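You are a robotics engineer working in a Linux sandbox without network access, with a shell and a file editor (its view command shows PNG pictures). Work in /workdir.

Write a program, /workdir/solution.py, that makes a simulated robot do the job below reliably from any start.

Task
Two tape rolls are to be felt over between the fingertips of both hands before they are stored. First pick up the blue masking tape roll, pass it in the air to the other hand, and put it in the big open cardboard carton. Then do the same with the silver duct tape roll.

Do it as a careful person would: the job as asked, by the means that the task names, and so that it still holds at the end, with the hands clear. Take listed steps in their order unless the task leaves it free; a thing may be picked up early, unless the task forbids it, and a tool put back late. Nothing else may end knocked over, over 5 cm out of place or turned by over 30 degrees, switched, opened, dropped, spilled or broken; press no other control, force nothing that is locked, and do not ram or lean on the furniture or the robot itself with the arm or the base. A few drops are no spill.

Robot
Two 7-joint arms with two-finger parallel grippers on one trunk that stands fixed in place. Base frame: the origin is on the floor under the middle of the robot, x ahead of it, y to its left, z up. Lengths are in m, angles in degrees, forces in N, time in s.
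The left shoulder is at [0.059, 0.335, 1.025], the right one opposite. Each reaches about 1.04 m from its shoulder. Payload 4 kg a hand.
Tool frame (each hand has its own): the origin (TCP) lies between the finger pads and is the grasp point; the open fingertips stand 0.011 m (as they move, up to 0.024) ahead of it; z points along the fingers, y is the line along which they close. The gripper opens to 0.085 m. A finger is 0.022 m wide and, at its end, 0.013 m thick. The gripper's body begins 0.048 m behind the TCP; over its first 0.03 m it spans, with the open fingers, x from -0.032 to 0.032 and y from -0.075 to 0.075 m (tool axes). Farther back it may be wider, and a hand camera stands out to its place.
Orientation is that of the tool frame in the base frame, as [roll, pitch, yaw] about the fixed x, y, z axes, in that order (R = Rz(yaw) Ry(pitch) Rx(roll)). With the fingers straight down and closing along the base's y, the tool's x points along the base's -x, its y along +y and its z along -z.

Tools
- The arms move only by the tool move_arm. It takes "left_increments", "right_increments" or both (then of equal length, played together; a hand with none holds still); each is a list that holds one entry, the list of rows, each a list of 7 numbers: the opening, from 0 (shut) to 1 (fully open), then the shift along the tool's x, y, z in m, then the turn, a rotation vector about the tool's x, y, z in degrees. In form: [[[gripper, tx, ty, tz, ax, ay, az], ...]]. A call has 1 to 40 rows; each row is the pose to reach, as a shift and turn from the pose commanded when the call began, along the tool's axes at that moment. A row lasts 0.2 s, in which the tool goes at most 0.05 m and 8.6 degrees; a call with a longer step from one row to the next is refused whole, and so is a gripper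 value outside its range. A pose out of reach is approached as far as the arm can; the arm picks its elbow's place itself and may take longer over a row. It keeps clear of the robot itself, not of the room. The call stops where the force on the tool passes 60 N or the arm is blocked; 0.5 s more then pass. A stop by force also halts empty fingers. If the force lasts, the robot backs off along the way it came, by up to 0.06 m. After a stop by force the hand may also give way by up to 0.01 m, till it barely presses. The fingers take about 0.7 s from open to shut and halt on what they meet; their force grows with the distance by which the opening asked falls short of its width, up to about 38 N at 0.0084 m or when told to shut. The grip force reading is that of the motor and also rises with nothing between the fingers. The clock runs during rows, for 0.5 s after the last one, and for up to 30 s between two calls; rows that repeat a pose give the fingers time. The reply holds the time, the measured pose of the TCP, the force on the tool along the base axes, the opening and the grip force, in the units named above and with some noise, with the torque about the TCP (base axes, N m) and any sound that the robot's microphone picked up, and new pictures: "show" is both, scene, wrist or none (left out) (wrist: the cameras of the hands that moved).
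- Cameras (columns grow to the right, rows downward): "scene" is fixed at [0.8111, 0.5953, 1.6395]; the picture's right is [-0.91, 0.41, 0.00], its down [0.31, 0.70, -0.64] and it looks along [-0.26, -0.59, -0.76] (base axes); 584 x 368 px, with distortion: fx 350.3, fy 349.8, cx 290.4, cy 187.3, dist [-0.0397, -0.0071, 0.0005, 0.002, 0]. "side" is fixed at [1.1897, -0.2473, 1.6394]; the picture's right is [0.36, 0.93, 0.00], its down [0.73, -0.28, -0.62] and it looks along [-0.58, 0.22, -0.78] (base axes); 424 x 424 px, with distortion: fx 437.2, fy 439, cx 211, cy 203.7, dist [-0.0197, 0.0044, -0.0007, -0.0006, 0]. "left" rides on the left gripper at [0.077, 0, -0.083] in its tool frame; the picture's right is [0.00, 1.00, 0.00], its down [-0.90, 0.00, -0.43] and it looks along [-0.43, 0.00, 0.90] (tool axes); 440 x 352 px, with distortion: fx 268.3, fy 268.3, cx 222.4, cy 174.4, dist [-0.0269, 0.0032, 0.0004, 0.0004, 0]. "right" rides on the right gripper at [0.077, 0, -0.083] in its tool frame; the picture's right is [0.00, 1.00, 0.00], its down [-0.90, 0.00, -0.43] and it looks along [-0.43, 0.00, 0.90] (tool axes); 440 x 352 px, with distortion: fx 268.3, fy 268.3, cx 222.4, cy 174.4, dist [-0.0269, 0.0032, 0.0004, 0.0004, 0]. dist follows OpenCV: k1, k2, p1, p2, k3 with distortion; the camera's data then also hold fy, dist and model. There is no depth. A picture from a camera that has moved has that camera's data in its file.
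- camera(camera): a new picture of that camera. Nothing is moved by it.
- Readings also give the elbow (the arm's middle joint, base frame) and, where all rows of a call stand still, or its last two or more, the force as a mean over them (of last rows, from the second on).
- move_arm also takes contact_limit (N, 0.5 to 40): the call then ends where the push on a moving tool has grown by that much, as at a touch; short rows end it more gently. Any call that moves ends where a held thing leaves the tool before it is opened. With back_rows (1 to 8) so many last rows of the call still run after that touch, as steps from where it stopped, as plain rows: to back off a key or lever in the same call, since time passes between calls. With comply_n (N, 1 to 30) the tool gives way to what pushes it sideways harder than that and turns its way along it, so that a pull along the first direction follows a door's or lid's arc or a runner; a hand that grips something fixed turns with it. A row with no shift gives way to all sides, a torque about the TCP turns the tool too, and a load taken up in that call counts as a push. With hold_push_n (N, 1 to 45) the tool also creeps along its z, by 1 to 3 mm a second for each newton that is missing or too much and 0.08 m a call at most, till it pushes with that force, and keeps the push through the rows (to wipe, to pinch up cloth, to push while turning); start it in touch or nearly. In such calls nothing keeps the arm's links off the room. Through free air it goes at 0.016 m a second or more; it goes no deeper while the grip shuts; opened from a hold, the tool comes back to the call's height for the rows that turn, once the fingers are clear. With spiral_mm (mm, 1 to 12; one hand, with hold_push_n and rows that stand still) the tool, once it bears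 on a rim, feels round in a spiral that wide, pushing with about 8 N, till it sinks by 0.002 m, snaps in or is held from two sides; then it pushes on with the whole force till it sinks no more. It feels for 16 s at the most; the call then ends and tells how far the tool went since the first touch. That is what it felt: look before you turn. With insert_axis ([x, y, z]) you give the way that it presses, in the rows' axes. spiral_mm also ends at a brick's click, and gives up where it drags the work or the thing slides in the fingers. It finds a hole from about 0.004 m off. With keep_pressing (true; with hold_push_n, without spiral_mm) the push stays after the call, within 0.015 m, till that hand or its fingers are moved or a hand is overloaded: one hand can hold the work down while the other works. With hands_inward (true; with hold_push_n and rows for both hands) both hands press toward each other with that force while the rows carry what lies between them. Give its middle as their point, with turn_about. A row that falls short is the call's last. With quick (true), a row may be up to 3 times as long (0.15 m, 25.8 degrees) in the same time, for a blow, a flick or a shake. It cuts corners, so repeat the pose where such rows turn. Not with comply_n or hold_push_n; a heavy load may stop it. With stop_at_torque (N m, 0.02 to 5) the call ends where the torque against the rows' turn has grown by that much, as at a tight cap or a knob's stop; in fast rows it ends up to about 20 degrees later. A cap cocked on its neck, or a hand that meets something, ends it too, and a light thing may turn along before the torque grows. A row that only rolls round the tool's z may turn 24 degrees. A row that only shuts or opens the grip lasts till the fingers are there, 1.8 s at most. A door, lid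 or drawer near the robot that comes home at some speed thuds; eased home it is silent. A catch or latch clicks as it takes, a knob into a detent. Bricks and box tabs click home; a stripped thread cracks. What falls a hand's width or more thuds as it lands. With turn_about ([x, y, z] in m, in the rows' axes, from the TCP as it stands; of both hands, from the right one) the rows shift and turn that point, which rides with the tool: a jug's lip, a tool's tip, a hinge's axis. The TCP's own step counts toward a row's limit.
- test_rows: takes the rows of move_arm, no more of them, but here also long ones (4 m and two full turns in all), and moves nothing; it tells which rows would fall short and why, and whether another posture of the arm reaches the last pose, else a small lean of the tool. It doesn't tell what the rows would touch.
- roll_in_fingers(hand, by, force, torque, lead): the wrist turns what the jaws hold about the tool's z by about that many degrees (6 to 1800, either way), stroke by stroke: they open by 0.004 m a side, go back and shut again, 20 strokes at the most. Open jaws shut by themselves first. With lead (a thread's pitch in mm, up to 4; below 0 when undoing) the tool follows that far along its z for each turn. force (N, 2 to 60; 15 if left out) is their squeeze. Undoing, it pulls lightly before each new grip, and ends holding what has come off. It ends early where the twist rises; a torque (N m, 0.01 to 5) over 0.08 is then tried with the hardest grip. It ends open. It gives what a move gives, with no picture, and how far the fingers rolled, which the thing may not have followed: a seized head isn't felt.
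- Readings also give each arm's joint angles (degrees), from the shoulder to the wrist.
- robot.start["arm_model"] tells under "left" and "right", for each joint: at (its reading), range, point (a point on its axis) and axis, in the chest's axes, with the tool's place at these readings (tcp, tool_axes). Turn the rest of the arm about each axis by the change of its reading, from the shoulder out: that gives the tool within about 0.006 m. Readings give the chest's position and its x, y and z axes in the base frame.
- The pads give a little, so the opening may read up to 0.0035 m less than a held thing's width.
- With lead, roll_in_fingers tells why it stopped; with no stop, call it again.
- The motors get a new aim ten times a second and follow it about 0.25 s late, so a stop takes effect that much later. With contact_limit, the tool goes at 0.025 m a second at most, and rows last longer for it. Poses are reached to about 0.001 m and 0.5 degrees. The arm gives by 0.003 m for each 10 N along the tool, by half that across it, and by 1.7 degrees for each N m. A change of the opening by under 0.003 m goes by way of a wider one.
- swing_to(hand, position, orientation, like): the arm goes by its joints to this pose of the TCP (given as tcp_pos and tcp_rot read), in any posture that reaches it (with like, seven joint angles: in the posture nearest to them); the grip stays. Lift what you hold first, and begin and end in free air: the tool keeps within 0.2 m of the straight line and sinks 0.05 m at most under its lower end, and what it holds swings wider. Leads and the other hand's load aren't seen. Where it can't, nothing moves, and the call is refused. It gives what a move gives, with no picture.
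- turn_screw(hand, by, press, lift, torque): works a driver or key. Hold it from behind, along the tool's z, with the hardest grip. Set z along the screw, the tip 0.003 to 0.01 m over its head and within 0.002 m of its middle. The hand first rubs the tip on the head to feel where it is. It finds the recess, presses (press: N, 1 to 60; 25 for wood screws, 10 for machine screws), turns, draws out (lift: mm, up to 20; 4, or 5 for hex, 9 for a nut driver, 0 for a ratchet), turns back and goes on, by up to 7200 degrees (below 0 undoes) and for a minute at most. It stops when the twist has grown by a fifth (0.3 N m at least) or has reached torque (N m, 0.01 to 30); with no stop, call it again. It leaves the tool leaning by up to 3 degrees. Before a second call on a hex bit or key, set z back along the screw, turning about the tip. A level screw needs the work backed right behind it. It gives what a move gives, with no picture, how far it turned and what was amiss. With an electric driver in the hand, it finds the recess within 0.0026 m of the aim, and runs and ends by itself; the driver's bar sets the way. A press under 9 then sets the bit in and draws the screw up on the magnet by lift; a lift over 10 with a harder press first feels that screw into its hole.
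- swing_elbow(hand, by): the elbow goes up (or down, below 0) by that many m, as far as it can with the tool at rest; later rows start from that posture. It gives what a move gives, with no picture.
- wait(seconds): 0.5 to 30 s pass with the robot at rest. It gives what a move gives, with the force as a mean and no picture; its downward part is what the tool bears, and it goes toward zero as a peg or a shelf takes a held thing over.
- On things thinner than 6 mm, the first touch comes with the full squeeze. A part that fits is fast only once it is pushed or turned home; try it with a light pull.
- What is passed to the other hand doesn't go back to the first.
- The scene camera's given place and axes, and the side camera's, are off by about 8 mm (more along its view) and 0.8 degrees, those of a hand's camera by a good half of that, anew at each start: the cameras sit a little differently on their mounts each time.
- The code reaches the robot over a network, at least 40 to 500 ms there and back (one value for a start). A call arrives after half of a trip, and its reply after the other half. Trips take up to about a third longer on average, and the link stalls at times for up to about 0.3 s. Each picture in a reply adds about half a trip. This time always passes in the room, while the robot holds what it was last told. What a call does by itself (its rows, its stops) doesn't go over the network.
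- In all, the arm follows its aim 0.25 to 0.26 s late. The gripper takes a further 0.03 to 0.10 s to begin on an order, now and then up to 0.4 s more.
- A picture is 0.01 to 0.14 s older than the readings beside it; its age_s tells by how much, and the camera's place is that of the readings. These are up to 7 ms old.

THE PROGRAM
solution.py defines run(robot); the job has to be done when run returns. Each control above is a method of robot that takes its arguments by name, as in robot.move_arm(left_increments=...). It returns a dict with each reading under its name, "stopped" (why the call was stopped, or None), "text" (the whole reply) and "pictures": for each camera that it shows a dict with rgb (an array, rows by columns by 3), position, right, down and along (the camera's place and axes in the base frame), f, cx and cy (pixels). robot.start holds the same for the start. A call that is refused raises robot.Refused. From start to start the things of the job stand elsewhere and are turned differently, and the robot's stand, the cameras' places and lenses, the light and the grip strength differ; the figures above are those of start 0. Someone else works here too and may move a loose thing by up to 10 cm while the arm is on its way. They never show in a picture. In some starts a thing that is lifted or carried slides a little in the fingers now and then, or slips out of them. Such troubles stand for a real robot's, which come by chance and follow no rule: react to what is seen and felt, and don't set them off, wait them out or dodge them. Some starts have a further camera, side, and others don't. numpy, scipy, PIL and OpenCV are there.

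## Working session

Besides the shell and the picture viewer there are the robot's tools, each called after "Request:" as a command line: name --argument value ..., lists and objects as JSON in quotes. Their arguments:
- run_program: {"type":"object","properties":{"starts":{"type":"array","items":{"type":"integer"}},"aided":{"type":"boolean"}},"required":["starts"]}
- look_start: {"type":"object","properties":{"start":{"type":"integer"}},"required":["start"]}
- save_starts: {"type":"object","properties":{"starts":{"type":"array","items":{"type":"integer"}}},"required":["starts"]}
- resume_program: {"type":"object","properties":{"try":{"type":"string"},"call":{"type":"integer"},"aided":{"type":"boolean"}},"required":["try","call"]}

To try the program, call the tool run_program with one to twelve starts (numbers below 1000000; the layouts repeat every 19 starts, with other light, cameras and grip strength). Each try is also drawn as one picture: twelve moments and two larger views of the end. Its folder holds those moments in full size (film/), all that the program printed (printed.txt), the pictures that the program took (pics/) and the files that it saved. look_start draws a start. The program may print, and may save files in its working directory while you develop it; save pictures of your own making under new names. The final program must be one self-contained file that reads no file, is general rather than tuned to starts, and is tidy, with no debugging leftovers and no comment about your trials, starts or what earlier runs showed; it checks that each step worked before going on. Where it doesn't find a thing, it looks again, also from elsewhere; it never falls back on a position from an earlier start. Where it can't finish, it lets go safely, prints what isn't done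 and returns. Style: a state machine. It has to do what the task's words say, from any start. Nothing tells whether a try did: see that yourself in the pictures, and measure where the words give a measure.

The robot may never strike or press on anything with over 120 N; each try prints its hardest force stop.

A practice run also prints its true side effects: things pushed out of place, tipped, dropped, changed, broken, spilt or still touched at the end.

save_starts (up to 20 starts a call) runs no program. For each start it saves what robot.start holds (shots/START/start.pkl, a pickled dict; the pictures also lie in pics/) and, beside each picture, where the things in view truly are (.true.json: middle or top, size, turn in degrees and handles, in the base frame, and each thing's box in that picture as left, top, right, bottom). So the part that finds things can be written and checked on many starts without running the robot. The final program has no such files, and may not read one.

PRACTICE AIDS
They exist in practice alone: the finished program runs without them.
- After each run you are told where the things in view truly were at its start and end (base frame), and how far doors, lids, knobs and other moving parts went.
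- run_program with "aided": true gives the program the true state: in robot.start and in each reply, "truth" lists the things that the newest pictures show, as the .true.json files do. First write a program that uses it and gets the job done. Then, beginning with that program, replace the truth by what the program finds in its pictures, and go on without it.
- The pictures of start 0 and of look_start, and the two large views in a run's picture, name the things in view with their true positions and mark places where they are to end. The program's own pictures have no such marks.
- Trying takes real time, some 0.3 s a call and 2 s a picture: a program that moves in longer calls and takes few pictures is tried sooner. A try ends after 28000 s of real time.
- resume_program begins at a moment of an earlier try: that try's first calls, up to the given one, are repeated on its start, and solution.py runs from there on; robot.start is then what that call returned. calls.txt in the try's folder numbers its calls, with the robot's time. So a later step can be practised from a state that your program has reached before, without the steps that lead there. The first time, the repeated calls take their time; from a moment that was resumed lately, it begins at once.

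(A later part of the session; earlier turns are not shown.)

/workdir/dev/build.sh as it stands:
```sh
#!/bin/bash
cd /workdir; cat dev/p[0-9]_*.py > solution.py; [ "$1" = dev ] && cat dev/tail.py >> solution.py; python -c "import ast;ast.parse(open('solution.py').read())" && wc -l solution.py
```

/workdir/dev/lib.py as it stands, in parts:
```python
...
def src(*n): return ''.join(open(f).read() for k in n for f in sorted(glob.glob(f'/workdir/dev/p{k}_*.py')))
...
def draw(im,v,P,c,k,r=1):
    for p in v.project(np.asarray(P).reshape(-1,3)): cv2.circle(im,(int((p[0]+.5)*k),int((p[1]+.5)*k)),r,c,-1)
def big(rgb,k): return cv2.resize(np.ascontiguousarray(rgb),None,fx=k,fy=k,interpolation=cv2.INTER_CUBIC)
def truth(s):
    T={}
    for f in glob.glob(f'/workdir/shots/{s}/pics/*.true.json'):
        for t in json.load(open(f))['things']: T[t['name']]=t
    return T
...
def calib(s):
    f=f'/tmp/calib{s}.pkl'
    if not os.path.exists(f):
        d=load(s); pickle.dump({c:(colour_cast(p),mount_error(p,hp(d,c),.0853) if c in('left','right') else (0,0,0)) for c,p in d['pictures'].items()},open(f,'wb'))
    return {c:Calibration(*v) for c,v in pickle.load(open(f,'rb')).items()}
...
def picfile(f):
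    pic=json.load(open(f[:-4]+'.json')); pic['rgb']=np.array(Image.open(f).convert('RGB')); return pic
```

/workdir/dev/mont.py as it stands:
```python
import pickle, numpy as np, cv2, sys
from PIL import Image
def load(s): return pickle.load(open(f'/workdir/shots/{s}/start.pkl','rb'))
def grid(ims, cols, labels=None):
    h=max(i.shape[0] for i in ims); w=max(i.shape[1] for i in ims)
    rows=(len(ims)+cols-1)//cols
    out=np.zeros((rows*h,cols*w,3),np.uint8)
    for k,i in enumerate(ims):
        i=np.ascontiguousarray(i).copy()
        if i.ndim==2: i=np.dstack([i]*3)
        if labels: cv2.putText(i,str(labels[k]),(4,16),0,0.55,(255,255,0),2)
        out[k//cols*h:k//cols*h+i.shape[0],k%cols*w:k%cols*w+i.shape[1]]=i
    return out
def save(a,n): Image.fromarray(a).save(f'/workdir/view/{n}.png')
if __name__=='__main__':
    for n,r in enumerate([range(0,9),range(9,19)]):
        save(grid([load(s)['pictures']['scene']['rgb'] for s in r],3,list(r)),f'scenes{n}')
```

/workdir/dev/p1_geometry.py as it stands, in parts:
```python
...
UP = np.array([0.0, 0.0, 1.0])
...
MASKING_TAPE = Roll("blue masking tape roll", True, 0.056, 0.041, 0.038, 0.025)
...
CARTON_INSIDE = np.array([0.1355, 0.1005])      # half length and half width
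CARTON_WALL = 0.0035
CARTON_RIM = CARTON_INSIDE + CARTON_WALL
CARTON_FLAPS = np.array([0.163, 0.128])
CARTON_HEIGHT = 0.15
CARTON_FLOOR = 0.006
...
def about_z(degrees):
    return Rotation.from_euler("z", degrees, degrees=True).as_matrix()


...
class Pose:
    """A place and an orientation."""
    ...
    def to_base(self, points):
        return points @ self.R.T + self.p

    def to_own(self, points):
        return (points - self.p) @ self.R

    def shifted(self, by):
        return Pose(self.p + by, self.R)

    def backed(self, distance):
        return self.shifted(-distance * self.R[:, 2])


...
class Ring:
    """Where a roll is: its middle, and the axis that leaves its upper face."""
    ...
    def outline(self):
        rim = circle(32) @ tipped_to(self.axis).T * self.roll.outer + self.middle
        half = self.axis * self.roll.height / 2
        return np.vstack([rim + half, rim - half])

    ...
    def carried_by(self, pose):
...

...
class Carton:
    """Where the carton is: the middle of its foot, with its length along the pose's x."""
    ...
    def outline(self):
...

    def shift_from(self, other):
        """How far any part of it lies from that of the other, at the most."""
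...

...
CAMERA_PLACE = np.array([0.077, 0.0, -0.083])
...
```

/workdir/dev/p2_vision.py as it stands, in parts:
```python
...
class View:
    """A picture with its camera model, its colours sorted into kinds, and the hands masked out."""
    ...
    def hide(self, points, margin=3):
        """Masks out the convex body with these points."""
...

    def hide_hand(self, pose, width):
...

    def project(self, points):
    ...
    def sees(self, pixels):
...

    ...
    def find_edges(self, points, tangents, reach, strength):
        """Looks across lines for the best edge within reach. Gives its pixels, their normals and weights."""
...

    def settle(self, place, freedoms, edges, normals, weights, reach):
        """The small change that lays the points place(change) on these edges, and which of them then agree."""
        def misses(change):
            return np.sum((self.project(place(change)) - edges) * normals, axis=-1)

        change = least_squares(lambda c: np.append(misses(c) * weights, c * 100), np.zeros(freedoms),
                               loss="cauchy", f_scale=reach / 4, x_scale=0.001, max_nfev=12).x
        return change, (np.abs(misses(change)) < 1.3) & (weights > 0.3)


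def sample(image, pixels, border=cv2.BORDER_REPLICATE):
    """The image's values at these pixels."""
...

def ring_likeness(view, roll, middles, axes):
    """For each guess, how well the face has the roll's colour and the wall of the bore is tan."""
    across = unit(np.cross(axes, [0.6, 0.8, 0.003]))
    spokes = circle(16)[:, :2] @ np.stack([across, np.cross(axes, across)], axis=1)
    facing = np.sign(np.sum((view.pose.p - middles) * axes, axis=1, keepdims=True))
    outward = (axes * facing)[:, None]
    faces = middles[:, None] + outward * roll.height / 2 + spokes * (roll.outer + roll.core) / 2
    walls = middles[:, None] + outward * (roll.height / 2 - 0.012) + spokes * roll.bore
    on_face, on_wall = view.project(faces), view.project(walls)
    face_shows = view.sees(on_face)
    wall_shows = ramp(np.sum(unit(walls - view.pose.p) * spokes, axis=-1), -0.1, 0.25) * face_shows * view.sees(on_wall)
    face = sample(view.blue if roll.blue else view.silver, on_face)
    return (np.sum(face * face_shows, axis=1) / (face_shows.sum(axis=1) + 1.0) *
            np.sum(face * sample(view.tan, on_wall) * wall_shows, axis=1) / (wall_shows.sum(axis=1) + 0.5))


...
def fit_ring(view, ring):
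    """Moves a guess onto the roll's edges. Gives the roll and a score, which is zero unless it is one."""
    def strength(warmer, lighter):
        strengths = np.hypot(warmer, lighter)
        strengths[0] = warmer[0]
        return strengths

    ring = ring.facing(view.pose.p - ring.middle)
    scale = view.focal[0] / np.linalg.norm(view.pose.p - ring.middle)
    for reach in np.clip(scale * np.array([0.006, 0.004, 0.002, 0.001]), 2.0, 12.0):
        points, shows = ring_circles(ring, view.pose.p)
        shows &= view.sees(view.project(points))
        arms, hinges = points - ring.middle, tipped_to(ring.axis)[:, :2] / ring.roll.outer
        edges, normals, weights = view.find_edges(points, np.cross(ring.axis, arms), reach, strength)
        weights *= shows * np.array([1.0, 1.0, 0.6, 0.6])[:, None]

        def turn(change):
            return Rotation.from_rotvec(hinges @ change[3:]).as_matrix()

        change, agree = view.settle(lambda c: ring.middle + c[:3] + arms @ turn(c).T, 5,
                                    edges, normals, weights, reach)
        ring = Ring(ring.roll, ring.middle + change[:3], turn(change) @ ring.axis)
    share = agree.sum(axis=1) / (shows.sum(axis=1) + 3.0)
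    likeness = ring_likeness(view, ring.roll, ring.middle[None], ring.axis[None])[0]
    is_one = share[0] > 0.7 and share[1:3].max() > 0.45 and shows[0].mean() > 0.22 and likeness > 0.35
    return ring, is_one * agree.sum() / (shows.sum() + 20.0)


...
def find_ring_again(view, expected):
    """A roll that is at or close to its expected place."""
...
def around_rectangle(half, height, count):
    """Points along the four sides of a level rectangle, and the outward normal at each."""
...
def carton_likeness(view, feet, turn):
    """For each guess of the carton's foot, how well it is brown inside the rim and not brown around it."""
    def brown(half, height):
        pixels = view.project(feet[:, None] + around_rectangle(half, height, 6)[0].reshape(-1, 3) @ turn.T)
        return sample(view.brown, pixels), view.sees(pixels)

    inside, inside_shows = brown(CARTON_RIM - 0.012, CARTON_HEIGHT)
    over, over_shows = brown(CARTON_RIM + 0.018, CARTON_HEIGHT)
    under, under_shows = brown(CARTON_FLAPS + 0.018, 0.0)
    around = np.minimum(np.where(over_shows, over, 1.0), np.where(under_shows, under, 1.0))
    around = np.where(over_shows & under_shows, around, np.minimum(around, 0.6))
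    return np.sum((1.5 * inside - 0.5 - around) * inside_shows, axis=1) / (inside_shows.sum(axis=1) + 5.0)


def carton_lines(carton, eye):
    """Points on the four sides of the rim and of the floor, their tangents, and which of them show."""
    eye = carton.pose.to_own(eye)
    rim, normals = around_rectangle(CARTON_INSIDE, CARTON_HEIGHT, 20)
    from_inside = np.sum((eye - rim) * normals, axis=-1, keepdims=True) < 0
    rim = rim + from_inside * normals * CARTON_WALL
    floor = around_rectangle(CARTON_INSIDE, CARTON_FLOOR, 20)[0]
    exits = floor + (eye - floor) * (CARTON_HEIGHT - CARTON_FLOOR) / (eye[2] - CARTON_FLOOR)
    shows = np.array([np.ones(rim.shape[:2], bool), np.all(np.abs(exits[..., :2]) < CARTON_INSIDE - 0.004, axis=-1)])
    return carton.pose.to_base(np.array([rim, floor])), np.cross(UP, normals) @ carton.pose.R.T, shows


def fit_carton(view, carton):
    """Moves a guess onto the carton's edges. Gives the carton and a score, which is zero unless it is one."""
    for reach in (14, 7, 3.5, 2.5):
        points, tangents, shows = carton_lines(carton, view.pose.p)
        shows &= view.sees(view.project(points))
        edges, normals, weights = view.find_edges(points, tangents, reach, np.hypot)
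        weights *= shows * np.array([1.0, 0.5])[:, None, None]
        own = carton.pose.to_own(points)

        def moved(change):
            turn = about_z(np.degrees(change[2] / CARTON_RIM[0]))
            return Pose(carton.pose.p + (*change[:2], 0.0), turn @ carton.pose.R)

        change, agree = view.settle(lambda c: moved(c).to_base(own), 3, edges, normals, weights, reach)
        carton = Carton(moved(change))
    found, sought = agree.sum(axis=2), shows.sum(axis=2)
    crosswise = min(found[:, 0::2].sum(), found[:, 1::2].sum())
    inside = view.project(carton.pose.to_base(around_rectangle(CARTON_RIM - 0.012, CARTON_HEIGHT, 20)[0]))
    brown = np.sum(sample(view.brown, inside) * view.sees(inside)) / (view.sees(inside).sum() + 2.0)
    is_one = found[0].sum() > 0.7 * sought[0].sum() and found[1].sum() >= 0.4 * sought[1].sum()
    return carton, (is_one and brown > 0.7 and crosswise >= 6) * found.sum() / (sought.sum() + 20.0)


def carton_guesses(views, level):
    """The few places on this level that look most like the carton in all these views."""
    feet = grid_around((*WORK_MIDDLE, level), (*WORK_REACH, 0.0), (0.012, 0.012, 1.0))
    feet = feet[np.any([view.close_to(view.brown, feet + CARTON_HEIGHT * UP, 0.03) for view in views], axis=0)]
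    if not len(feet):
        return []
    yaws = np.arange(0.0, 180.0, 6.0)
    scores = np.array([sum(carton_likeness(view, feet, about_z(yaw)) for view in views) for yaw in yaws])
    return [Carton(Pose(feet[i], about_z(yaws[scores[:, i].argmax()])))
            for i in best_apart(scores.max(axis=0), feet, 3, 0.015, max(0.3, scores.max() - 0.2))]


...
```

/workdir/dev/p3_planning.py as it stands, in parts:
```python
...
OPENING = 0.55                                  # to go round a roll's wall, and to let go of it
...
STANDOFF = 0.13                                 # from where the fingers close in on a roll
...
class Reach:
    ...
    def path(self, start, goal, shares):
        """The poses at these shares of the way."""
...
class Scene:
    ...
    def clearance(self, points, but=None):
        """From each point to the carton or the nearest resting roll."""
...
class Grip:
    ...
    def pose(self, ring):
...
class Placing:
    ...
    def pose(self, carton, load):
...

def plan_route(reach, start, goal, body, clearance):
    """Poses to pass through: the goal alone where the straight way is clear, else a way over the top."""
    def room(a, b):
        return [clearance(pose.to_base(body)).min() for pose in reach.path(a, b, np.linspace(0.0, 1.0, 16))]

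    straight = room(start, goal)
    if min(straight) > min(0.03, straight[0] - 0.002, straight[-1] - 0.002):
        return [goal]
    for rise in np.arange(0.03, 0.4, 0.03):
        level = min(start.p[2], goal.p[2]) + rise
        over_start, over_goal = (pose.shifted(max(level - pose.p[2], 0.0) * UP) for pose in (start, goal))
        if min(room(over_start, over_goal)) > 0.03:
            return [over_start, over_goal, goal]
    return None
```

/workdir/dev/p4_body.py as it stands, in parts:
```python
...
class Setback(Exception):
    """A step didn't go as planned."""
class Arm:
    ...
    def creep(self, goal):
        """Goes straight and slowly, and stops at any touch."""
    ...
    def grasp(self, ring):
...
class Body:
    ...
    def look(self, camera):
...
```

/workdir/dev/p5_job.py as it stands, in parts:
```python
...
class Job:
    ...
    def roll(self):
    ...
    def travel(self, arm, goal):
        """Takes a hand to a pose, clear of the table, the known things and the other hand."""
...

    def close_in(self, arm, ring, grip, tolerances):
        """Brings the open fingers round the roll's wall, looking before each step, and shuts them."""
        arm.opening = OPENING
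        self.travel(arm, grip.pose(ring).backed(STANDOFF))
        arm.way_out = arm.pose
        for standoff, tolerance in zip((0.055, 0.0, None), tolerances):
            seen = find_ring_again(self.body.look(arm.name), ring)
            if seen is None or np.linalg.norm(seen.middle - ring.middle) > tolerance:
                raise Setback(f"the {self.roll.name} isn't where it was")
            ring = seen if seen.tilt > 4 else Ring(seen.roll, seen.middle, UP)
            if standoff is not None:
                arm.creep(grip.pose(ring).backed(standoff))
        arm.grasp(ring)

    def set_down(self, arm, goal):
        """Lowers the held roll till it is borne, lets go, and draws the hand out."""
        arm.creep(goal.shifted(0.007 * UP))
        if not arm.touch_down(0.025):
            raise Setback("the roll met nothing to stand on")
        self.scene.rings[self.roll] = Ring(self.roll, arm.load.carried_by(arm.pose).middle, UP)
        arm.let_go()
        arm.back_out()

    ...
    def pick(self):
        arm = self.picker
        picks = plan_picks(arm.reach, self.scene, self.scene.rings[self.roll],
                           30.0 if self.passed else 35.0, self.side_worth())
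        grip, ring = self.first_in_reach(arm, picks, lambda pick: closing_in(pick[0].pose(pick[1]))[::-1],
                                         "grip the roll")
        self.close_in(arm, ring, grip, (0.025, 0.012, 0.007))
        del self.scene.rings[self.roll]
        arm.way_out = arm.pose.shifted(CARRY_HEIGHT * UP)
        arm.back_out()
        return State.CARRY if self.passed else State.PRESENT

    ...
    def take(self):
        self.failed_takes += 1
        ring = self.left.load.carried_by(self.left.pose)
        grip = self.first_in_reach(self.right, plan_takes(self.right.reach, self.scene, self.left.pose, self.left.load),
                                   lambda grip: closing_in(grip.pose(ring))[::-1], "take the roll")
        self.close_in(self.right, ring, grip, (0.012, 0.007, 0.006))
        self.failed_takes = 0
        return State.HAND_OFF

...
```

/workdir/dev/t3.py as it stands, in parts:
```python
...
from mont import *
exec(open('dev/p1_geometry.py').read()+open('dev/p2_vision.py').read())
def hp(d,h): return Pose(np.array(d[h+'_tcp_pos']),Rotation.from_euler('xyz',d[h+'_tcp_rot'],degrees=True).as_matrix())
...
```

```bash
cd /workdir; sed 's/np.float64//g; s/array//g' runs/007_start0/log.txt | sed -n 79,107p | cut -c1-170; grep -n "camera" runs/007_start0/calls.txt | sed -n 20,45p | cut -c1-100; ls runs/007_start0/pics | grep png | tr '\n' ' '; python - <<'E'
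exec(open('dev/lib.py').read())
T=truth(0)
for k,v in T.items(): print(k,{a:b for a,b in v.items() if a not in('box','name')})
E
```

```text
t=200.1 == carry L=[0.51  0.335 1.094] w=0.0464 R=[0.668 0.13  0.829] w=0.0209 loads [None, (([-0.0044, -0.0475,  0.0153]), 30.3)] rings {'silv': (([0.6716, 0.3138, 0.737
   t=202.2 move right [0.6663, 0.1304, 0.8893] w=0.0209 F=[0.3, -0.6, -1.4] j=[19, 64, -28, 40, -1, 63, 61]  
   t=207.0 move right [0.6847, -0.2308, 0.9505] w=0.0209 F=[0.4, 0.0, -0.4] j=[-21, 43, -30, 77, -10, 49, 66]  
t=207.0 == lower L=[0.51  0.335 1.094] w=0.0464 R=[ 0.685 -0.231  0.95 ] w=0.0209 loads [None, (([-0.0036, -0.0477,  0.0149]), 31.9)] rings {'silv': (([0.6716, 0.3138, 0.
   t=208.5 move right [0.6846, -0.2303, 0.9503] w=0.0209 F=[0.5, -0.4, -0.8] j=[-21, 43, -30, 77, -10, 49, 66]  
   t=213.7 move right [0.591, -0.2738, 1.1357] w=0.0206 F=[0.9, 0.5, -0.6] j=[0, 16, -8, 75, 2, 70, -1]  
t=213.7 == recover L=[0.51  0.335 1.094] w=0.0464 R=[ 0.591 -0.274  1.136] w=0.0206 loads [None, (([-0.0037, -0.0474,  0.014 ]), 32.1)] rings {'silv': (([0.6716, 0.3138, 
   t=217.9 wait right [0.591, -0.2737, 1.1356] w=0.0206 F=[0.3, -0.6, -0.1] j=[0, 16, -8, 75, 2, 70, -1]  
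t=217.9 == carry L=[0.51  0.335 1.094] w=0.0464 R=[ 0.591 -0.274  1.136] w=0.0206 loads [None, (([-0.0037, -0.0474,  0.014 ]), 32.1)] rings {'silv': (([0.6716, 0.3138, 0.
   t=222.2 move right [0.6828, -0.2283, 0.9507] w=0.0206 F=[-0.4, -0.2, -0.7] j=[-21, 42, -30, 78, -11, 48, 67]  
t=222.2 == lower L=[0.51  0.335 1.094] w=0.0464 R=[ 0.683 -0.228  0.951] w=0.0206 loads [None, (([-0.0049, -0.0465,  0.0144]), 32.1)] rings {'silv': (([0.6716, 0.3138, 0.
   t=223.7 move right [0.6824, -0.2283, 0.9511] w=0.0206 F=[0.3, 0.0, -1.3] j=[-21, 42, -30, 78, -11, 48, 67]  
   t=229.2 move right [0.5895, -0.2723, 1.1366] w=0.0206 F=[0.0, 0.9, -0.4] j=[1, 16, -7, 75, 3, 70, -2]  
t=229.2 == recover L=[0.51  0.336 1.094] w=0.0464 R=[ 0.59  -0.272  1.137] w=0.0206 loads [None, (([-0.004 , -0.0478,  0.0137]), 32.0)] rings {'silv': (([0.6716, 0.3138, 
   t=232.9 wait right [0.5895, -0.272, 1.1363] w=0.0206 F=[-1.3, -0.2, -0.4] j=[1, 16, -7, 75, 3, 70, -2]  
t=232.9 == carry L=[0.51  0.336 1.094] w=0.0464 R=[ 0.59  -0.272  1.136] w=0.0206 loads [None, (([-0.004 , -0.0478,  0.0137]), 32.0)] rings {'silv': (([0.6716, 0.3138, 0.
   t=237.2 move right [0.6823, -0.2277, 0.95] w=0.0206 F=[0.3, 0.2, -1.7] j=[-20, 42, -29, 78, -12, 48, 68]  
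t=237.2 == lower L=[0.51  0.336 1.094] w=0.0464 R=[ 0.682 -0.228  0.95 ] w=0.0206 loads [None, (([-0.0048, -0.0467,  0.0142]), 32.1)] rings {'silv': (([0.6716, 0.3138, 0.
   t=240.0 move right [0.6811, -0.2312, 0.9047] w=0.0206 F=[-0.5, 0.7, -1.6] j=[-21, 46, -30, 80, -11, 43, 72] G 
   t=247.0 move right [0.682, -0.2322, 0.7523] w=0.0206 F=[0.0, -0.8, -1.0] j=[-22, 61, -30, 84, -9, 28, 78] G 
   t=249.6 move right [0.6824, -0.2317, 0.744] w=0.0206 F=[-0.1, 0.0, 0.8] j=[-22, 62, -30, 84, -9, 27, 79] G stopped in row 10 (right hand): the force on the tool change
   t=251.3 move right [0.6824, -0.2317, 0.7439] w=0.047 F=[0.5, -0.4, 0.3] j=[-22, 62, -30, 84, -9, 27, 79]  
   t=253.7 move right [0.6813, -0.2323, 0.9493] w=0.047 F=[0.7, 0.0, -0.6] j=[-22, 43, -31, 76, -10, 50, 69]  
t=253.7 == verify L=[0.51  0.336 1.094] w=0.0464 R=[ 0.681 -0.232  0.949] w=0.0470 loads [None, None] rings {'silv': (([0.6716, 0.3138, 0.7374]), 1), 'blue': (([ 0.6424, 
   t=257.5 move right [0.5687, -0.2218, 1.0447] w=0.047 F=[0.3, 0.2, -0.2] j=[7, 16, -7, 92, 2, 52, -2]  
   t=261.3 move right [0.5906, -0.284, 1.1363] w=0.0463 F=[0.2, 0.1, 0.1] j=[2, 16, -4, 75, 1, 70, 0]  
   t=266.1 move right [0.6166, -0.3326, 1.1364] w=0.0463 F=[0.0, 0.0, 0.9] j=[-17, 27, -13, 59, -11, 84, 57]  
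   t=271.2 move right [0.5095, -0.3341, 1.095] w=0.0468 F=[0.4, 0.8, -1.2] j=[-8, 2, -7, 101, 0, 52, 1]  
t=271.2 == find_roll L=[0.51  0.336 1.094] w=0.0464 R=[ 0.509 -0.334  1.095] w=0.0468 loads [None, None] rings {'silv': (([0.6716, 0.3138, 0.7374]), 1), 'blue': (([ 0.638
50:50 96.8 s camera
52:52 97.5 s camera
55:55 103.5 s camera
57:57 107.2 s camera
59:59 110.3 s camera
63:63 119.4 s camera
71:71 135.7 s camera
74:74 139.7 s camera
76:76 143.6 s camera
78:78 146.7 s camera
81:81 150.6 s camera
84:84 153.8 s camera
87:87 159.6 s camera
89:89 163.4 s camera
91:91 166.6 s camera
95:95 175.3 s camera
97:97 176.0 s camera
100:100 182.0 s camera
102:102 185.9 s camera
104:104 188.9 s camera
109:109 200.2 s camera
113:113 207.1 s camera
115:115 208.6 s camera
116:116 208.8 s camera
118:118 213.7 s camera
120:120 218.0 s camera
000_left.png 000_right.png 000_scene.png 000_side.png 009_left.png 010_scene.png 011_side.png 013_right.png 016_left.png 018_left.png 022_left.png 024_left.png 027_left.png 030_left.png 034_left.png 038_right.png 040_right.png 043_right.png 048_left.png 050_left.png 054_right.png 056_right.png 059_right.png 064_left.png 066_left.png 070_right.png 072_right.png 075_right.png 080_left.png 090_left.png 093_left.png 096_left.png 098_left.png 101_left.png 105_left.png 108_right.png 111_right.png 113_right.png 118_left.png 120_left.png 123_right.png 126_right.png 128_right.png 134_right.png 138_right.png 140_scene.png 141_side.png 143_right.png 145_right.png 149_right.png 151_scene.png 152_side.png 154_right.png 156_right.png 160_right.png 162_right.png 169_right.png 170_right.png 171_scene.png 172_side.png 174_right.png 176_right.png 180_left.png 183_left.png 185_left.png 187_left.png 191_left.png 194_left.png 197_right.png 199_right.png 202_right.png 208_right.png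 211_right.png 215_right.png 218_right.png 221_right.png 224_right.png 227_right.png 230_right.png 234_right.png 237_right.png 240_right.png 243_right.png 246_right.png 249_right.png masking tape {'centre': [0.627, 0.144, 0.722], 'size': [0.112, 0.112, 0.025], 'yaw': 86.0, 'tilt': 0, 'foot_top_z': [0.71, 0.735]}
carton {'top': [0.664, -0.269, 0.716], 'size': [0.271, 0.201], 'yaw': 83.0}
duct tape {'centre': [0.673, 0.316, 0.734], 'size': [0.115, 0.115, 0.048], 'yaw': 76.0, 'tilt': 0, 'foot_top_z': [0.71, 0.758]}
open cardboard box {'centre': [0.667, -0.267, 0.785], 'size': [0.318, 0.247, 0.15], 'yaw': 83.0, 'tilt': 0, 'foot_top_z': [0.71, 0.86]}
```

```bash
cd /workdir; cat > /tmp/a.py <<'E'
exec(open('dev/lib.py').read()); exec(src(1,2,3))
C=calib(0); ims=[]
tr=Carton(Pose(np.array([.664,-.269,.71]),about_z(83.)))
est=Carton(Pose(np.array([.6598,-.2701,.712]),about_z(82.7)))
for n in (138,143,160,162):
    pic=picfile(f'runs/007_start0/pics/{n}_right.png'); v=View(pic,C['right'])
    R=v.pose.R@np.array([[0,1,0],[-.9,0,-.43],[-.43,0,.9]]); hand=Pose(np.array(pic['position'])-R@CAMERA_PLACE,R)
    v.hide_hand(hand,.021)
    ld=Ring(MASKING_TAPE,np.array([-0.004,-0.0477,0.0145]),np.array([np.sin(.56),0,-np.cos(.56)])).carried_by(hand); v.hide(ld.outline(),6)
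    c,s=fit_carton(v,est)
    print(n,s,c.pose.p.round(4),np.degrees(np.arctan2(c.pose.R[1,0],c.pose.R[0,0])).round(1),c.shift_from(est))
    im=big(pic['rgb'],1.6)
    for cc,col in((tr,(0,255,0)),(c,(255,0,0))):
        P,_,sh=carton_lines(cc,v.pose.p); sh&=v.sees(v.project(P)); draw(im,v,P[sh],col,1.6,2)
    ims.append(im)
save(grid(ims,2),'a')
E
python /tmp/a.py; sed -n 1,30p dev/mont.py
```

```text
138 0.0 [ 0.6601 -0.2702  0.712 ] 84.2 0.005590976317573588
143 0.496 [ 0.6597 -0.2697  0.712 ] 82.9 0.001251224741787375
160 0.0 [ 0.6603 -0.2713  0.712 ] 84.5 0.007683398370909271
162 0.0 [ 0.6617 -0.2736  0.712 ] 82.6 0.00445950230036315
import pickle, numpy as np, cv2, sys
from PIL import Image
def load(s): return pickle.load(open(f'/workdir/shots/{s}/start.pkl','rb'))
def grid(ims, cols, labels=None):
    h=max(i.shape[0] for i in ims); w=max(i.shape[1] for i in ims)
    rows=(len(ims)+cols-1)//cols
    out=np.zeros((rows*h,cols*w,3),np.uint8)
    for k,i in enumerate(ims):
        i=np.ascontiguousarray(i).copy()
        if i.ndim==2: i=np.dstack([i]*3)
        if labels: cv2.putText(i,str(labels[k]),(4,16),0,0.55,(255,255,0),2)
        out[k//cols*h:k//cols*h+i.shape[0],k%cols*w:k%cols*w+i.shape[1]]=i
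    return out
def save(a,n): Image.fromarray(a).save(f'/workdir/view/{n}.png')
if __name__=='__main__':
    for n,r in enumerate([range(0,9),range(9,19)]):
        save(grid([load(s)['pictures']['scene']['rgb'] for s in r],3,list(r)),f'scenes{n}')
```

View /workdir/view/a.png

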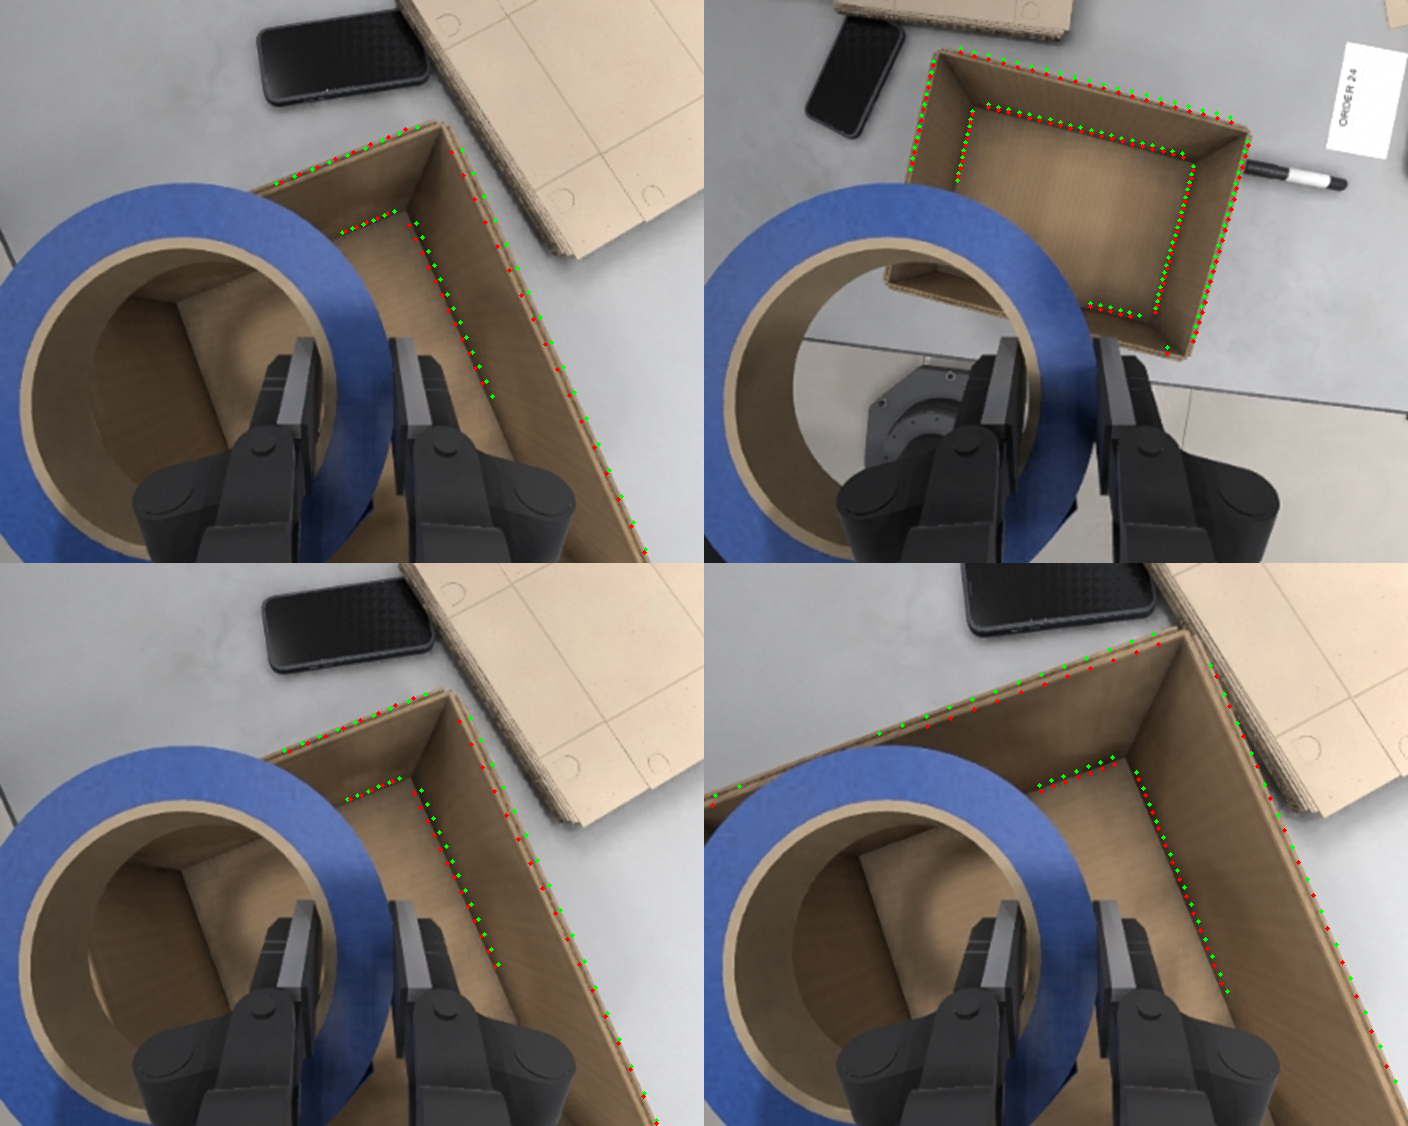

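```bash
cd /workdir; python - <<'E'
import re
f='dev/p2_vision.py'; s=open(f).read()
s=s.replace('''    def settle(self, place, freedoms, edges, normals, weights, reach):
        """The small change that lays the points place(change) on these edges, and which of them then agree."""
        def misses(change):
            return np.sum((self.project(place(change)) - edges) * normals, axis=-1)

        change = least_squares(lambda c: np.append(misses(c) * weights, c * 100), np.zeros(freedoms),
                               loss="cauchy", f_scale=reach / 4, x_scale=0.001, max_nfev=12).x
        return change, (np.abs(misses(change)) < 1.3) & (weights > 0.3)
''','''    def settle(self, place, freedoms, edges, normals, weights, reach):
        """The small change that lays the points place(change) on these edges, and which of them then agree."""
        def misses(change):
            return np.sum((self.project(place(change)) - edges) * normals, axis=-1)

        change = least_squares(lambda c: np.append(misses(c) * weights, c * 100), np.zeros(freedoms),
                               loss="cauchy", f_scale=reach / 4, x_scale=0.001, max_nfev=12).x
        return change, (np.abs(misses(change)) < 0.6 * reach) & (weights > 0.15)
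''')
s=s.replace('''def ring_likeness(view, roll, middles, axes):
    """For each guess, how well the face has the roll's colour and the wall of the bore is tan."""''','''def ring_likeness(view, roll, middles, axes, trust=0.0):
    """For each guess, how well the face has the roll's colour and the wall of the bore is tan.

    A wall that doesn't show counts as tan by the share given as trust.
    """''')
s=s.replace('''    return (np.sum(face * face_shows, axis=1) / (face_shows.sum(axis=1) + 1.0) *
            np.sum(face * sample(view.tan, on_wall) * wall_shows, axis=1) / (wall_shows.sum(axis=1) + 0.5))''','''    wall = np.sum(face * sample(view.tan, on_wall) * wall_shows, axis=1)
    return (np.sum(face * face_shows, axis=1) / (face_shows.sum(axis=1) + 1.0) *
            (wall + 0.5 * trust) / (wall_shows.sum(axis=1) + 0.5))''')
s=s.replace("ring.middle[None], ring.axis[None])[0]","ring.middle[None], ring.axis[None], trust=0.8)[0]")
s=s.replace('''    for reach in (14, 7, 3.5, 2.5):
        points, tangents, shows = carton_lines(carton, view.pose.p)
        shows &= view.sees(view.project(points))
        edges, normals, weights = view.find_edges(points, tangents, reach, np.hypot)
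        weights *= shows * np.array([1.0, 0.5])[:, None, None]
''','''    scale = view.focal[0] / (view.pose.p[2] - carton.rim)
    for reach in np.clip(scale * np.array([0.02, 0.01, 0.005, 0.004]), 2.2, 20.0):
        points, tangents, shows = carton_lines(carton, view.pose.p)
        shows &= view.sees(view.project(points))
        edges, normals, weights = view.find_edges(points, tangents, reach, np.hypot)
        depths = view.pose.to_own(points)[..., 2]
        weights *= shows * np.clip(depths / depths[1].max(), 0.3, 1.0)
''')
s=s.replace("around_rectangle(CARTON_INSIDE, CARTON_HEIGHT, 20)","around_rectangle(CARTON_INSIDE, CARTON_HEIGHT, 30)").replace("around_rectangle(CARTON_INSIDE, CARTON_FLOOR, 20)","around_rectangle(CARTON_INSIDE, CARTON_FLOOR, 30)").replace("crosswise >= 6) * found.sum() / (sought.sum() + 20.0)","crosswise >= 8) * found.sum() / (sought.sum() + 30.0)")
open(f,'w').write(s)
E
cat > /tmp/a.py <<'E'
exec(open('dev/lib.py').read()); exec(src(1,2,3))
C=calib(0); ims=[]
tr=Carton(Pose(np.array([.664,-.269,.71]),about_z(83.)))
est=Carton(Pose(np.array([.6598,-.2701,.712]),about_z(82.7)))
for n in (13,138,143,149,160,162,170,174):
    pic=picfile(f'runs/007_start0/pics/{n:03d}_right.png'); v=View(pic,C['right'])
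    R=v.pose.R@np.array([[0,1,0],[-.9,0,-.43],[-.43,0,.9]]); hand=Pose(np.array(pic['position'])-R@CAMERA_PLACE,R)
    v.hide_hand(hand,.021 if 13<n<165 else .046)
    if 13<n<165:
        ld=Ring(MASKING_TAPE,np.array([-0.004,-0.0477,0.0145]),np.array([np.sin(.56),0,-np.cos(.56)])).carried_by(hand); v.hide(ld.outline(),6)
    c,s=fit_carton(v,est)
    print(n,round(s,2),c.pose.p.round(4),np.degrees(np.arctan2(c.pose.R[1,0],c.pose.R[0,0])).round(1),round(c.shift_from(est),4),end=' | ')
    for d in ((.02,0),(-.02,0),(0,.02),(0,-.02),(.05,.03),(-.04,.06),(.008,.008)):
        g=Carton(est.pose.shifted((*d,0))); c2,s2=fit_carton(v,g); print(f'{s2:.2f}/{c2.shift_from(g)*1000:.0f}',end=' ')
    print()
    im=big(pic['rgb'],1)
    for cc,col in((tr,(0,255,0)),(c,(255,0,0))):
        P,_,sh=carton_lines(cc,v.pose.p); sh&=v.sees(v.project(P)); draw(im,v,P[sh],col,1,1)
    ims.append(im)
save(grid(ims,4),'a')
E
python /tmp/a.py
```

```text
13 0.0 [ 0.6564 -0.2676  0.712 ] 82.6 0.0045 | 0.00/24 0.00/17 0.75/18 0.75/23 0.00/9 0.00/16 0.00/13 
138 0.62 [ 0.6599 -0.2731  0.712 ] 84.1 0.0074 | 0.62/25 0.00/17 0.00/10 0.62/20 0.00/21 0.00/15 0.61/18 
143 0.0 [ 0.6565 -0.2678  0.712 ] 83.0 0.0051 | 0.00/24 0.00/18 0.00/19 0.00/23 0.00/10 0.00/13 0.00/14 
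149 0.62 [ 0.6597 -0.2728  0.712 ] 84.1 0.0072 | 0.61/25 0.00/18 0.00/11 0.62/21 0.00/20 0.00/16 0.63/19 
160 0.66 [ 0.6595 -0.2741  0.712 ] 84.1 0.0081 | 0.65/26 0.38/17 0.00/12 0.66/20 0.00/20 0.00/13 0.65/19 
162 0.62 [ 0.6601 -0.2729  0.712 ] 82.9 0.0035 | 0.59/21 0.61/20 0.60/22 0.64/18 0.00/35 0.00/21 0.61/13 
170 0.77 [ 0.6567 -0.2683  0.712 ] 83.0 0.0045 | 0.79/24 0.77/18 0.77/19 0.81/23 0.00/20 0.00/27 0.77/14 
174 0.75 [ 0.6562 -0.2676  0.712 ] 82.4 0.0053 | 0.00/24 0.76/17 0.00/19 0.75/23 0.00/8 0.00/15 0.78/14 
```

```bash
cd /workdir; cat > /tmp/b.py <<'E'
exec(open('dev/lib.py').read()); exec(src(1,2,3))
C=calib(0); ims=[]; print(C['right'])
tr=Carton(Pose(np.array([.664,-.269,.71]),about_z(83.)))
pic=picfile(f'runs/007_start0/pics/013_right.png'); v=View(pic,C['right']); print(v.pose.p, v.pose.R[:,2])
im=big(pic['rgb'],4)
for h,col in ((CARTON_HEIGHT,(0,255,0)),(CARTON_FLOOR,(255,0,0))):
    draw(im,v,tr.pose.to_base(around_rectangle(CARTON_INSIDE,h,12)[0]),col,4,2)
a=im[60:1000,400:1450]
pic=picfile(f'runs/007_start0/pics/162_right.png'); v=View(pic,C['right']); print(v.pose.p, v.pose.R[:,2])
im=big(pic['rgb'],4)
for h,col in ((CARTON_HEIGHT,(0,255,0)),(CARTON_FLOOR,(255,0,0))):
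    draw(im,v,tr.pose.to_base(around_rectangle(CARTON_INSIDE,h,22)[0]),col,4,2)
save(np.hstack([a,im[60:1000,900:1500]]),'a')
E
python /tmp/b.py
```

```text
Calibration(cast=-0.017715465277433395, mount_error=(np.float64(0.00025), np.float64(0.00025), np.float64(0.0005)))
[ 0.63172832 -0.2786761   1.23932567] [-0.0947 -0.0076 -0.9955]
[ 0.68973153 -0.21258597  1.01467475] [ 0.056   0.1017 -0.9932]
```

View /workdir/view/a.png

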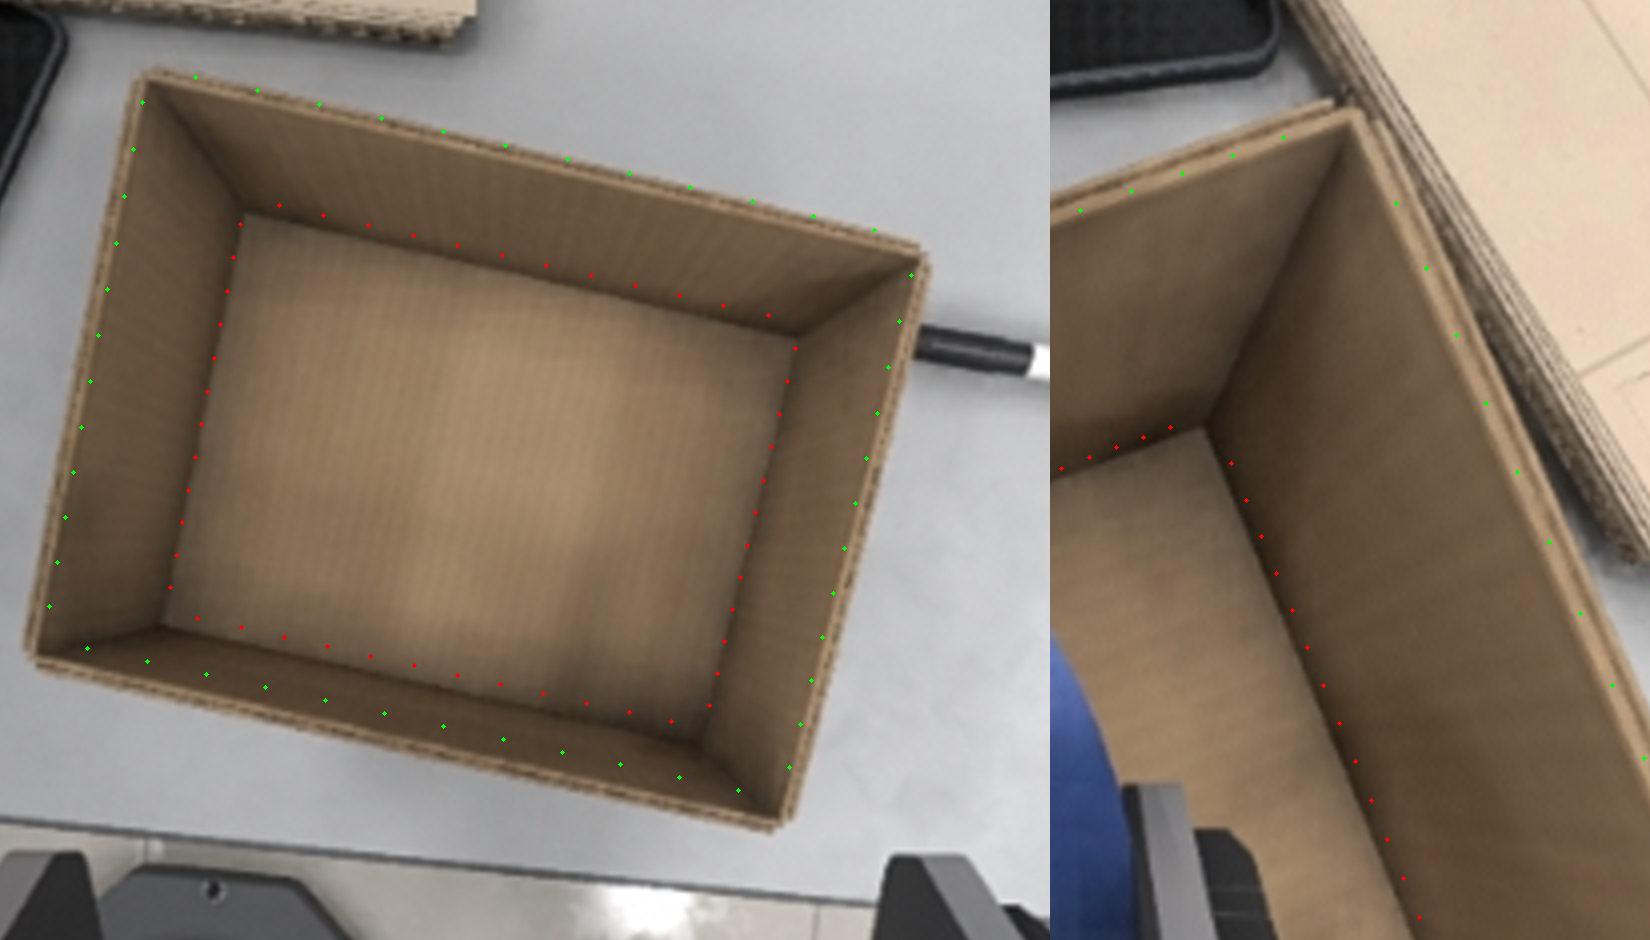

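```bash
cd /workdir; python - <<'E'
f='dev/p2_vision.py'; s=open(f).read()
a=s.index('def carton_lines'); b=s.index('def carton_guesses')
s=s[:a]+'''def carton_lines(carton, eye):
    """Points on the four sides of the rim's inner and outer edge and of the floor, their tangents, and which show."""
    eye = carton.pose.to_own(eye)
    inner, normals = around_rectangle(CARTON_INSIDE, CARTON_HEIGHT, 30)
    floor = around_rectangle(CARTON_INSIDE, CARTON_FLOOR, 30)[0]
    exits = floor + (eye - floor) * (CARTON_HEIGHT - CARTON_FLOOR) / (eye[2] - CARTON_FLOOR)
    shows = np.array([np.ones(inner.shape[:2], bool), np.sum((eye - inner) * normals, axis=-1) < 0,
                      np.all(np.abs(exits[..., :2]) < CARTON_INSIDE - 0.004, axis=-1)])
    points = np.array([inner, inner + normals * CARTON_WALL, floor])
    return carton.pose.to_base(points), np.cross(UP, normals) @ carton.pose.R.T, shows


def fit_carton(view, carton):
    """Moves a guess onto the carton's edges. Gives the carton and a score, which is zero unless it is one."""
    def strength(warmer, lighter):
        strengths = np.abs(lighter) - np.abs(warmer)
        strengths[1] = warmer[1]
        return strengths

    scale = view.focal[0] / (view.pose.p[2] - carton.rim)
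    for reach in np.clip(scale * np.array([0.022, 0.012, 0.006, 0.004]), 2.5, 24.0):
        points, tangents, shows = carton_lines(carton, view.pose.p)
        shows &= view.sees(view.project(points))
        edges, normals, weights = view.find_edges(points, tangents, reach, strength)
        weights *= shows * 0.5
        own = carton.pose.to_own(points)

        def moved(change):
            turn = about_z(np.degrees(change[2] / CARTON_RIM[0]))
            return Pose(carton.pose.p + (*change[:2], 0.0), turn @ carton.pose.R)

        change, agree = view.settle(lambda c: moved(c).to_base(own), 3, edges, normals, weights, reach)
        carton = Carton(moved(change))
    crosswise = min(agree[:, 0::2].sum(), agree[:, 1::2].sum())
    inside = view.project(carton.pose.to_base(around_rectangle(CARTON_INSIDE - 0.008, CARTON_HEIGHT, 20)[0]))
    brown = np.sum(sample(view.brown, inside) * view.sees(inside)) / (view.sees(inside).sum() + 2.0)
    is_one = agree[:2].any(axis=0).sum() > 0.7 * shows[0].sum() and agree[2].sum() >= 0.4 * shows[2].sum()
    return carton, (is_one and brown > 0.7 and crosswise >= 10) * agree.sum() / (shows.sum() + 40.0)


'''+s[b:]
open(f,'w').write(s)
f='dev/p1_geometry.py'; s=open(f).read()
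s=s.replace("CARTON_WALL = 0.0035\n","CARTON_WALL = 0.007                             # with the flap that hangs down outside it\n")
open(f,'w').write(s)
E
sed -i 's/CARTON_RIM - 0.012, CARTON_HEIGHT/CARTON_INSIDE - 0.008, CARTON_HEIGHT/; s/CARTON_RIM + 0.018/CARTON_RIM + 0.015/' dev/p2_vision.py; python /tmp/a.py; ls dev; grep -l carton_guesses dev/t*.py
```

```text
13 0.89 [ 0.6577 -0.2684  0.712 ] 82.6 0.0029 | 0.89/22 0.90/18 0.90/19 0.90/22 0.00/3 0.00/16 0.89/12 
138 0.71 [ 0.6601 -0.2705  0.712 ] 82.7 0.0005 | 0.71/20 0.00/13 0.00/13 0.71/20 0.00/21 0.00/21 0.71/11 
143 0.85 [ 0.6573 -0.268   0.712 ] 82.6 0.0035 | 0.85/23 0.85/18 0.85/18 0.85/22 0.00/4 0.00/18 0.85/12 
149 0.71 [ 0.6597 -0.2708  0.712 ] 82.8 0.0009 | 0.71/20 0.00/13 0.00/15 0.71/19 0.00/20 0.00/20 0.72/12 
160 0.72 [ 0.6598 -0.2712  0.712 ] 82.8 0.0013 | 0.72/20 0.00/14 0.00/17 0.72/19 0.00/12 0.00/21 0.72/13 
162 0.73 [ 0.6599 -0.2712  0.712 ] 82.8 0.0013 | 0.73/20 0.73/20 0.73/21 0.73/19 0.00/59 0.00/33 0.73/12 
170 0.88 [ 0.6576 -0.2687  0.712 ] 82.6 0.0029 | 0.88/22 0.88/18 0.88/19 0.88/22 0.00/34 0.00/18 0.88/12 
174 0.89 [ 0.6576 -0.2685  0.712 ] 82.6 0.003 | 0.89/22 0.89/18 0.89/19 0.89/22 0.00/1 0.00/18 0.89/12 
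base.py
build.sh
cam.py
geo.py
lib.py
mont.py
p1_geometry.py
p2_vision.py
p3_planning.py
p4_body.py
p5_job.py
t1.py
t2.py
t3.py
t4.py
t5.py
t6.py
tail.py
```

```bash
cd /workdir; python - <<'E'
f='dev/p3_planning.py'; s=open(f).read()
a=s.index('def plan_route')
s=s[:a]+'''def plan_route(reach, start, goal, body, clearance):
    """Poses to pass through: the goal alone where the straight way is clear, else a way over the top."""
    def is_clear(a, b):
        rooms = [clearance(pose.to_base(body)).min() for pose in reach.path(a, b, np.linspace(0.0, 1.0, 14))]
        ends = [room - 0.003 for room, pose in ((rooms[0], a), (rooms[-1], b)) if pose is start or pose is goal]
        return min(rooms) > min([0.03, *ends])

    if is_clear(start, goal):
        return [goal]
    for aside, rise in product((0.0, 0.2, 0.4), np.arange(0.03, 0.4, 0.03)):
        level = min(start.p[2], goal.p[2]) + rise
        shares = (aside, 1.0) if start.p[2] < goal.p[2] else (0.0, 1.0 - aside)
        first, last = (pose.shifted(max(level - pose.p[2], 0.0) * UP) for pose in reach.path(start, goal, shares))
        if is_clear(first, last) and is_clear(start, first) and is_clear(last, goal):
            return [first, last, goal]
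    return None
'''
open(f,'w').write(s)
f='dev/p5_job.py'; s=open(f).read()
a=s.index('    def close_in'); b=s.index('    def set_down')
s=s[:a]+'''    def see_again(self, arm, ring, tolerance):
        """The roll as the hand's camera shows it now, which has to be about where it was."""
        seen = find_ring_again(self.body.look(arm.name), ring)
        if seen is None or np.linalg.norm(seen.middle - ring.middle) > tolerance:
            raise Setback(f"the {self.roll.name} isn't seen where it was")
        return seen if seen.tilt > 4 else Ring(seen.roll, seen.middle, UP)

    def close_in(self, arm, ring, grip, tolerances):
        """Brings the open fingers round the roll's wall, looking before each step. Gives the roll as last seen."""
        arm.opening = OPENING
        self.travel(arm, grip.pose(ring).backed(STANDOFF))
        arm.way_out = arm.pose
        for standoff, tolerance in zip((0.055, 0.0), tolerances):
            ring = self.see_again(arm, ring, tolerance)
            arm.creep(grip.pose(ring).backed(standoff))
        return ring

'''+s[b:]
s=s.replace('''        self.close_in(arm, ring, grip, (0.025, 0.012, 0.007))
''','''        ring = self.close_in(arm, ring, grip, (0.025, 0.012))
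        arm.grasp(self.see_again(arm, ring, 0.007))
''')
s=s.replace('''        self.close_in(self.right, ring, grip, (0.012, 0.007, 0.006))
''','''        self.right.grasp(self.close_in(self.right, ring, grip, (0.012, 0.008)))
''')
open(f,'w').write(s)
E
dev/build.sh dev
```

```text
1491 solution.py
```

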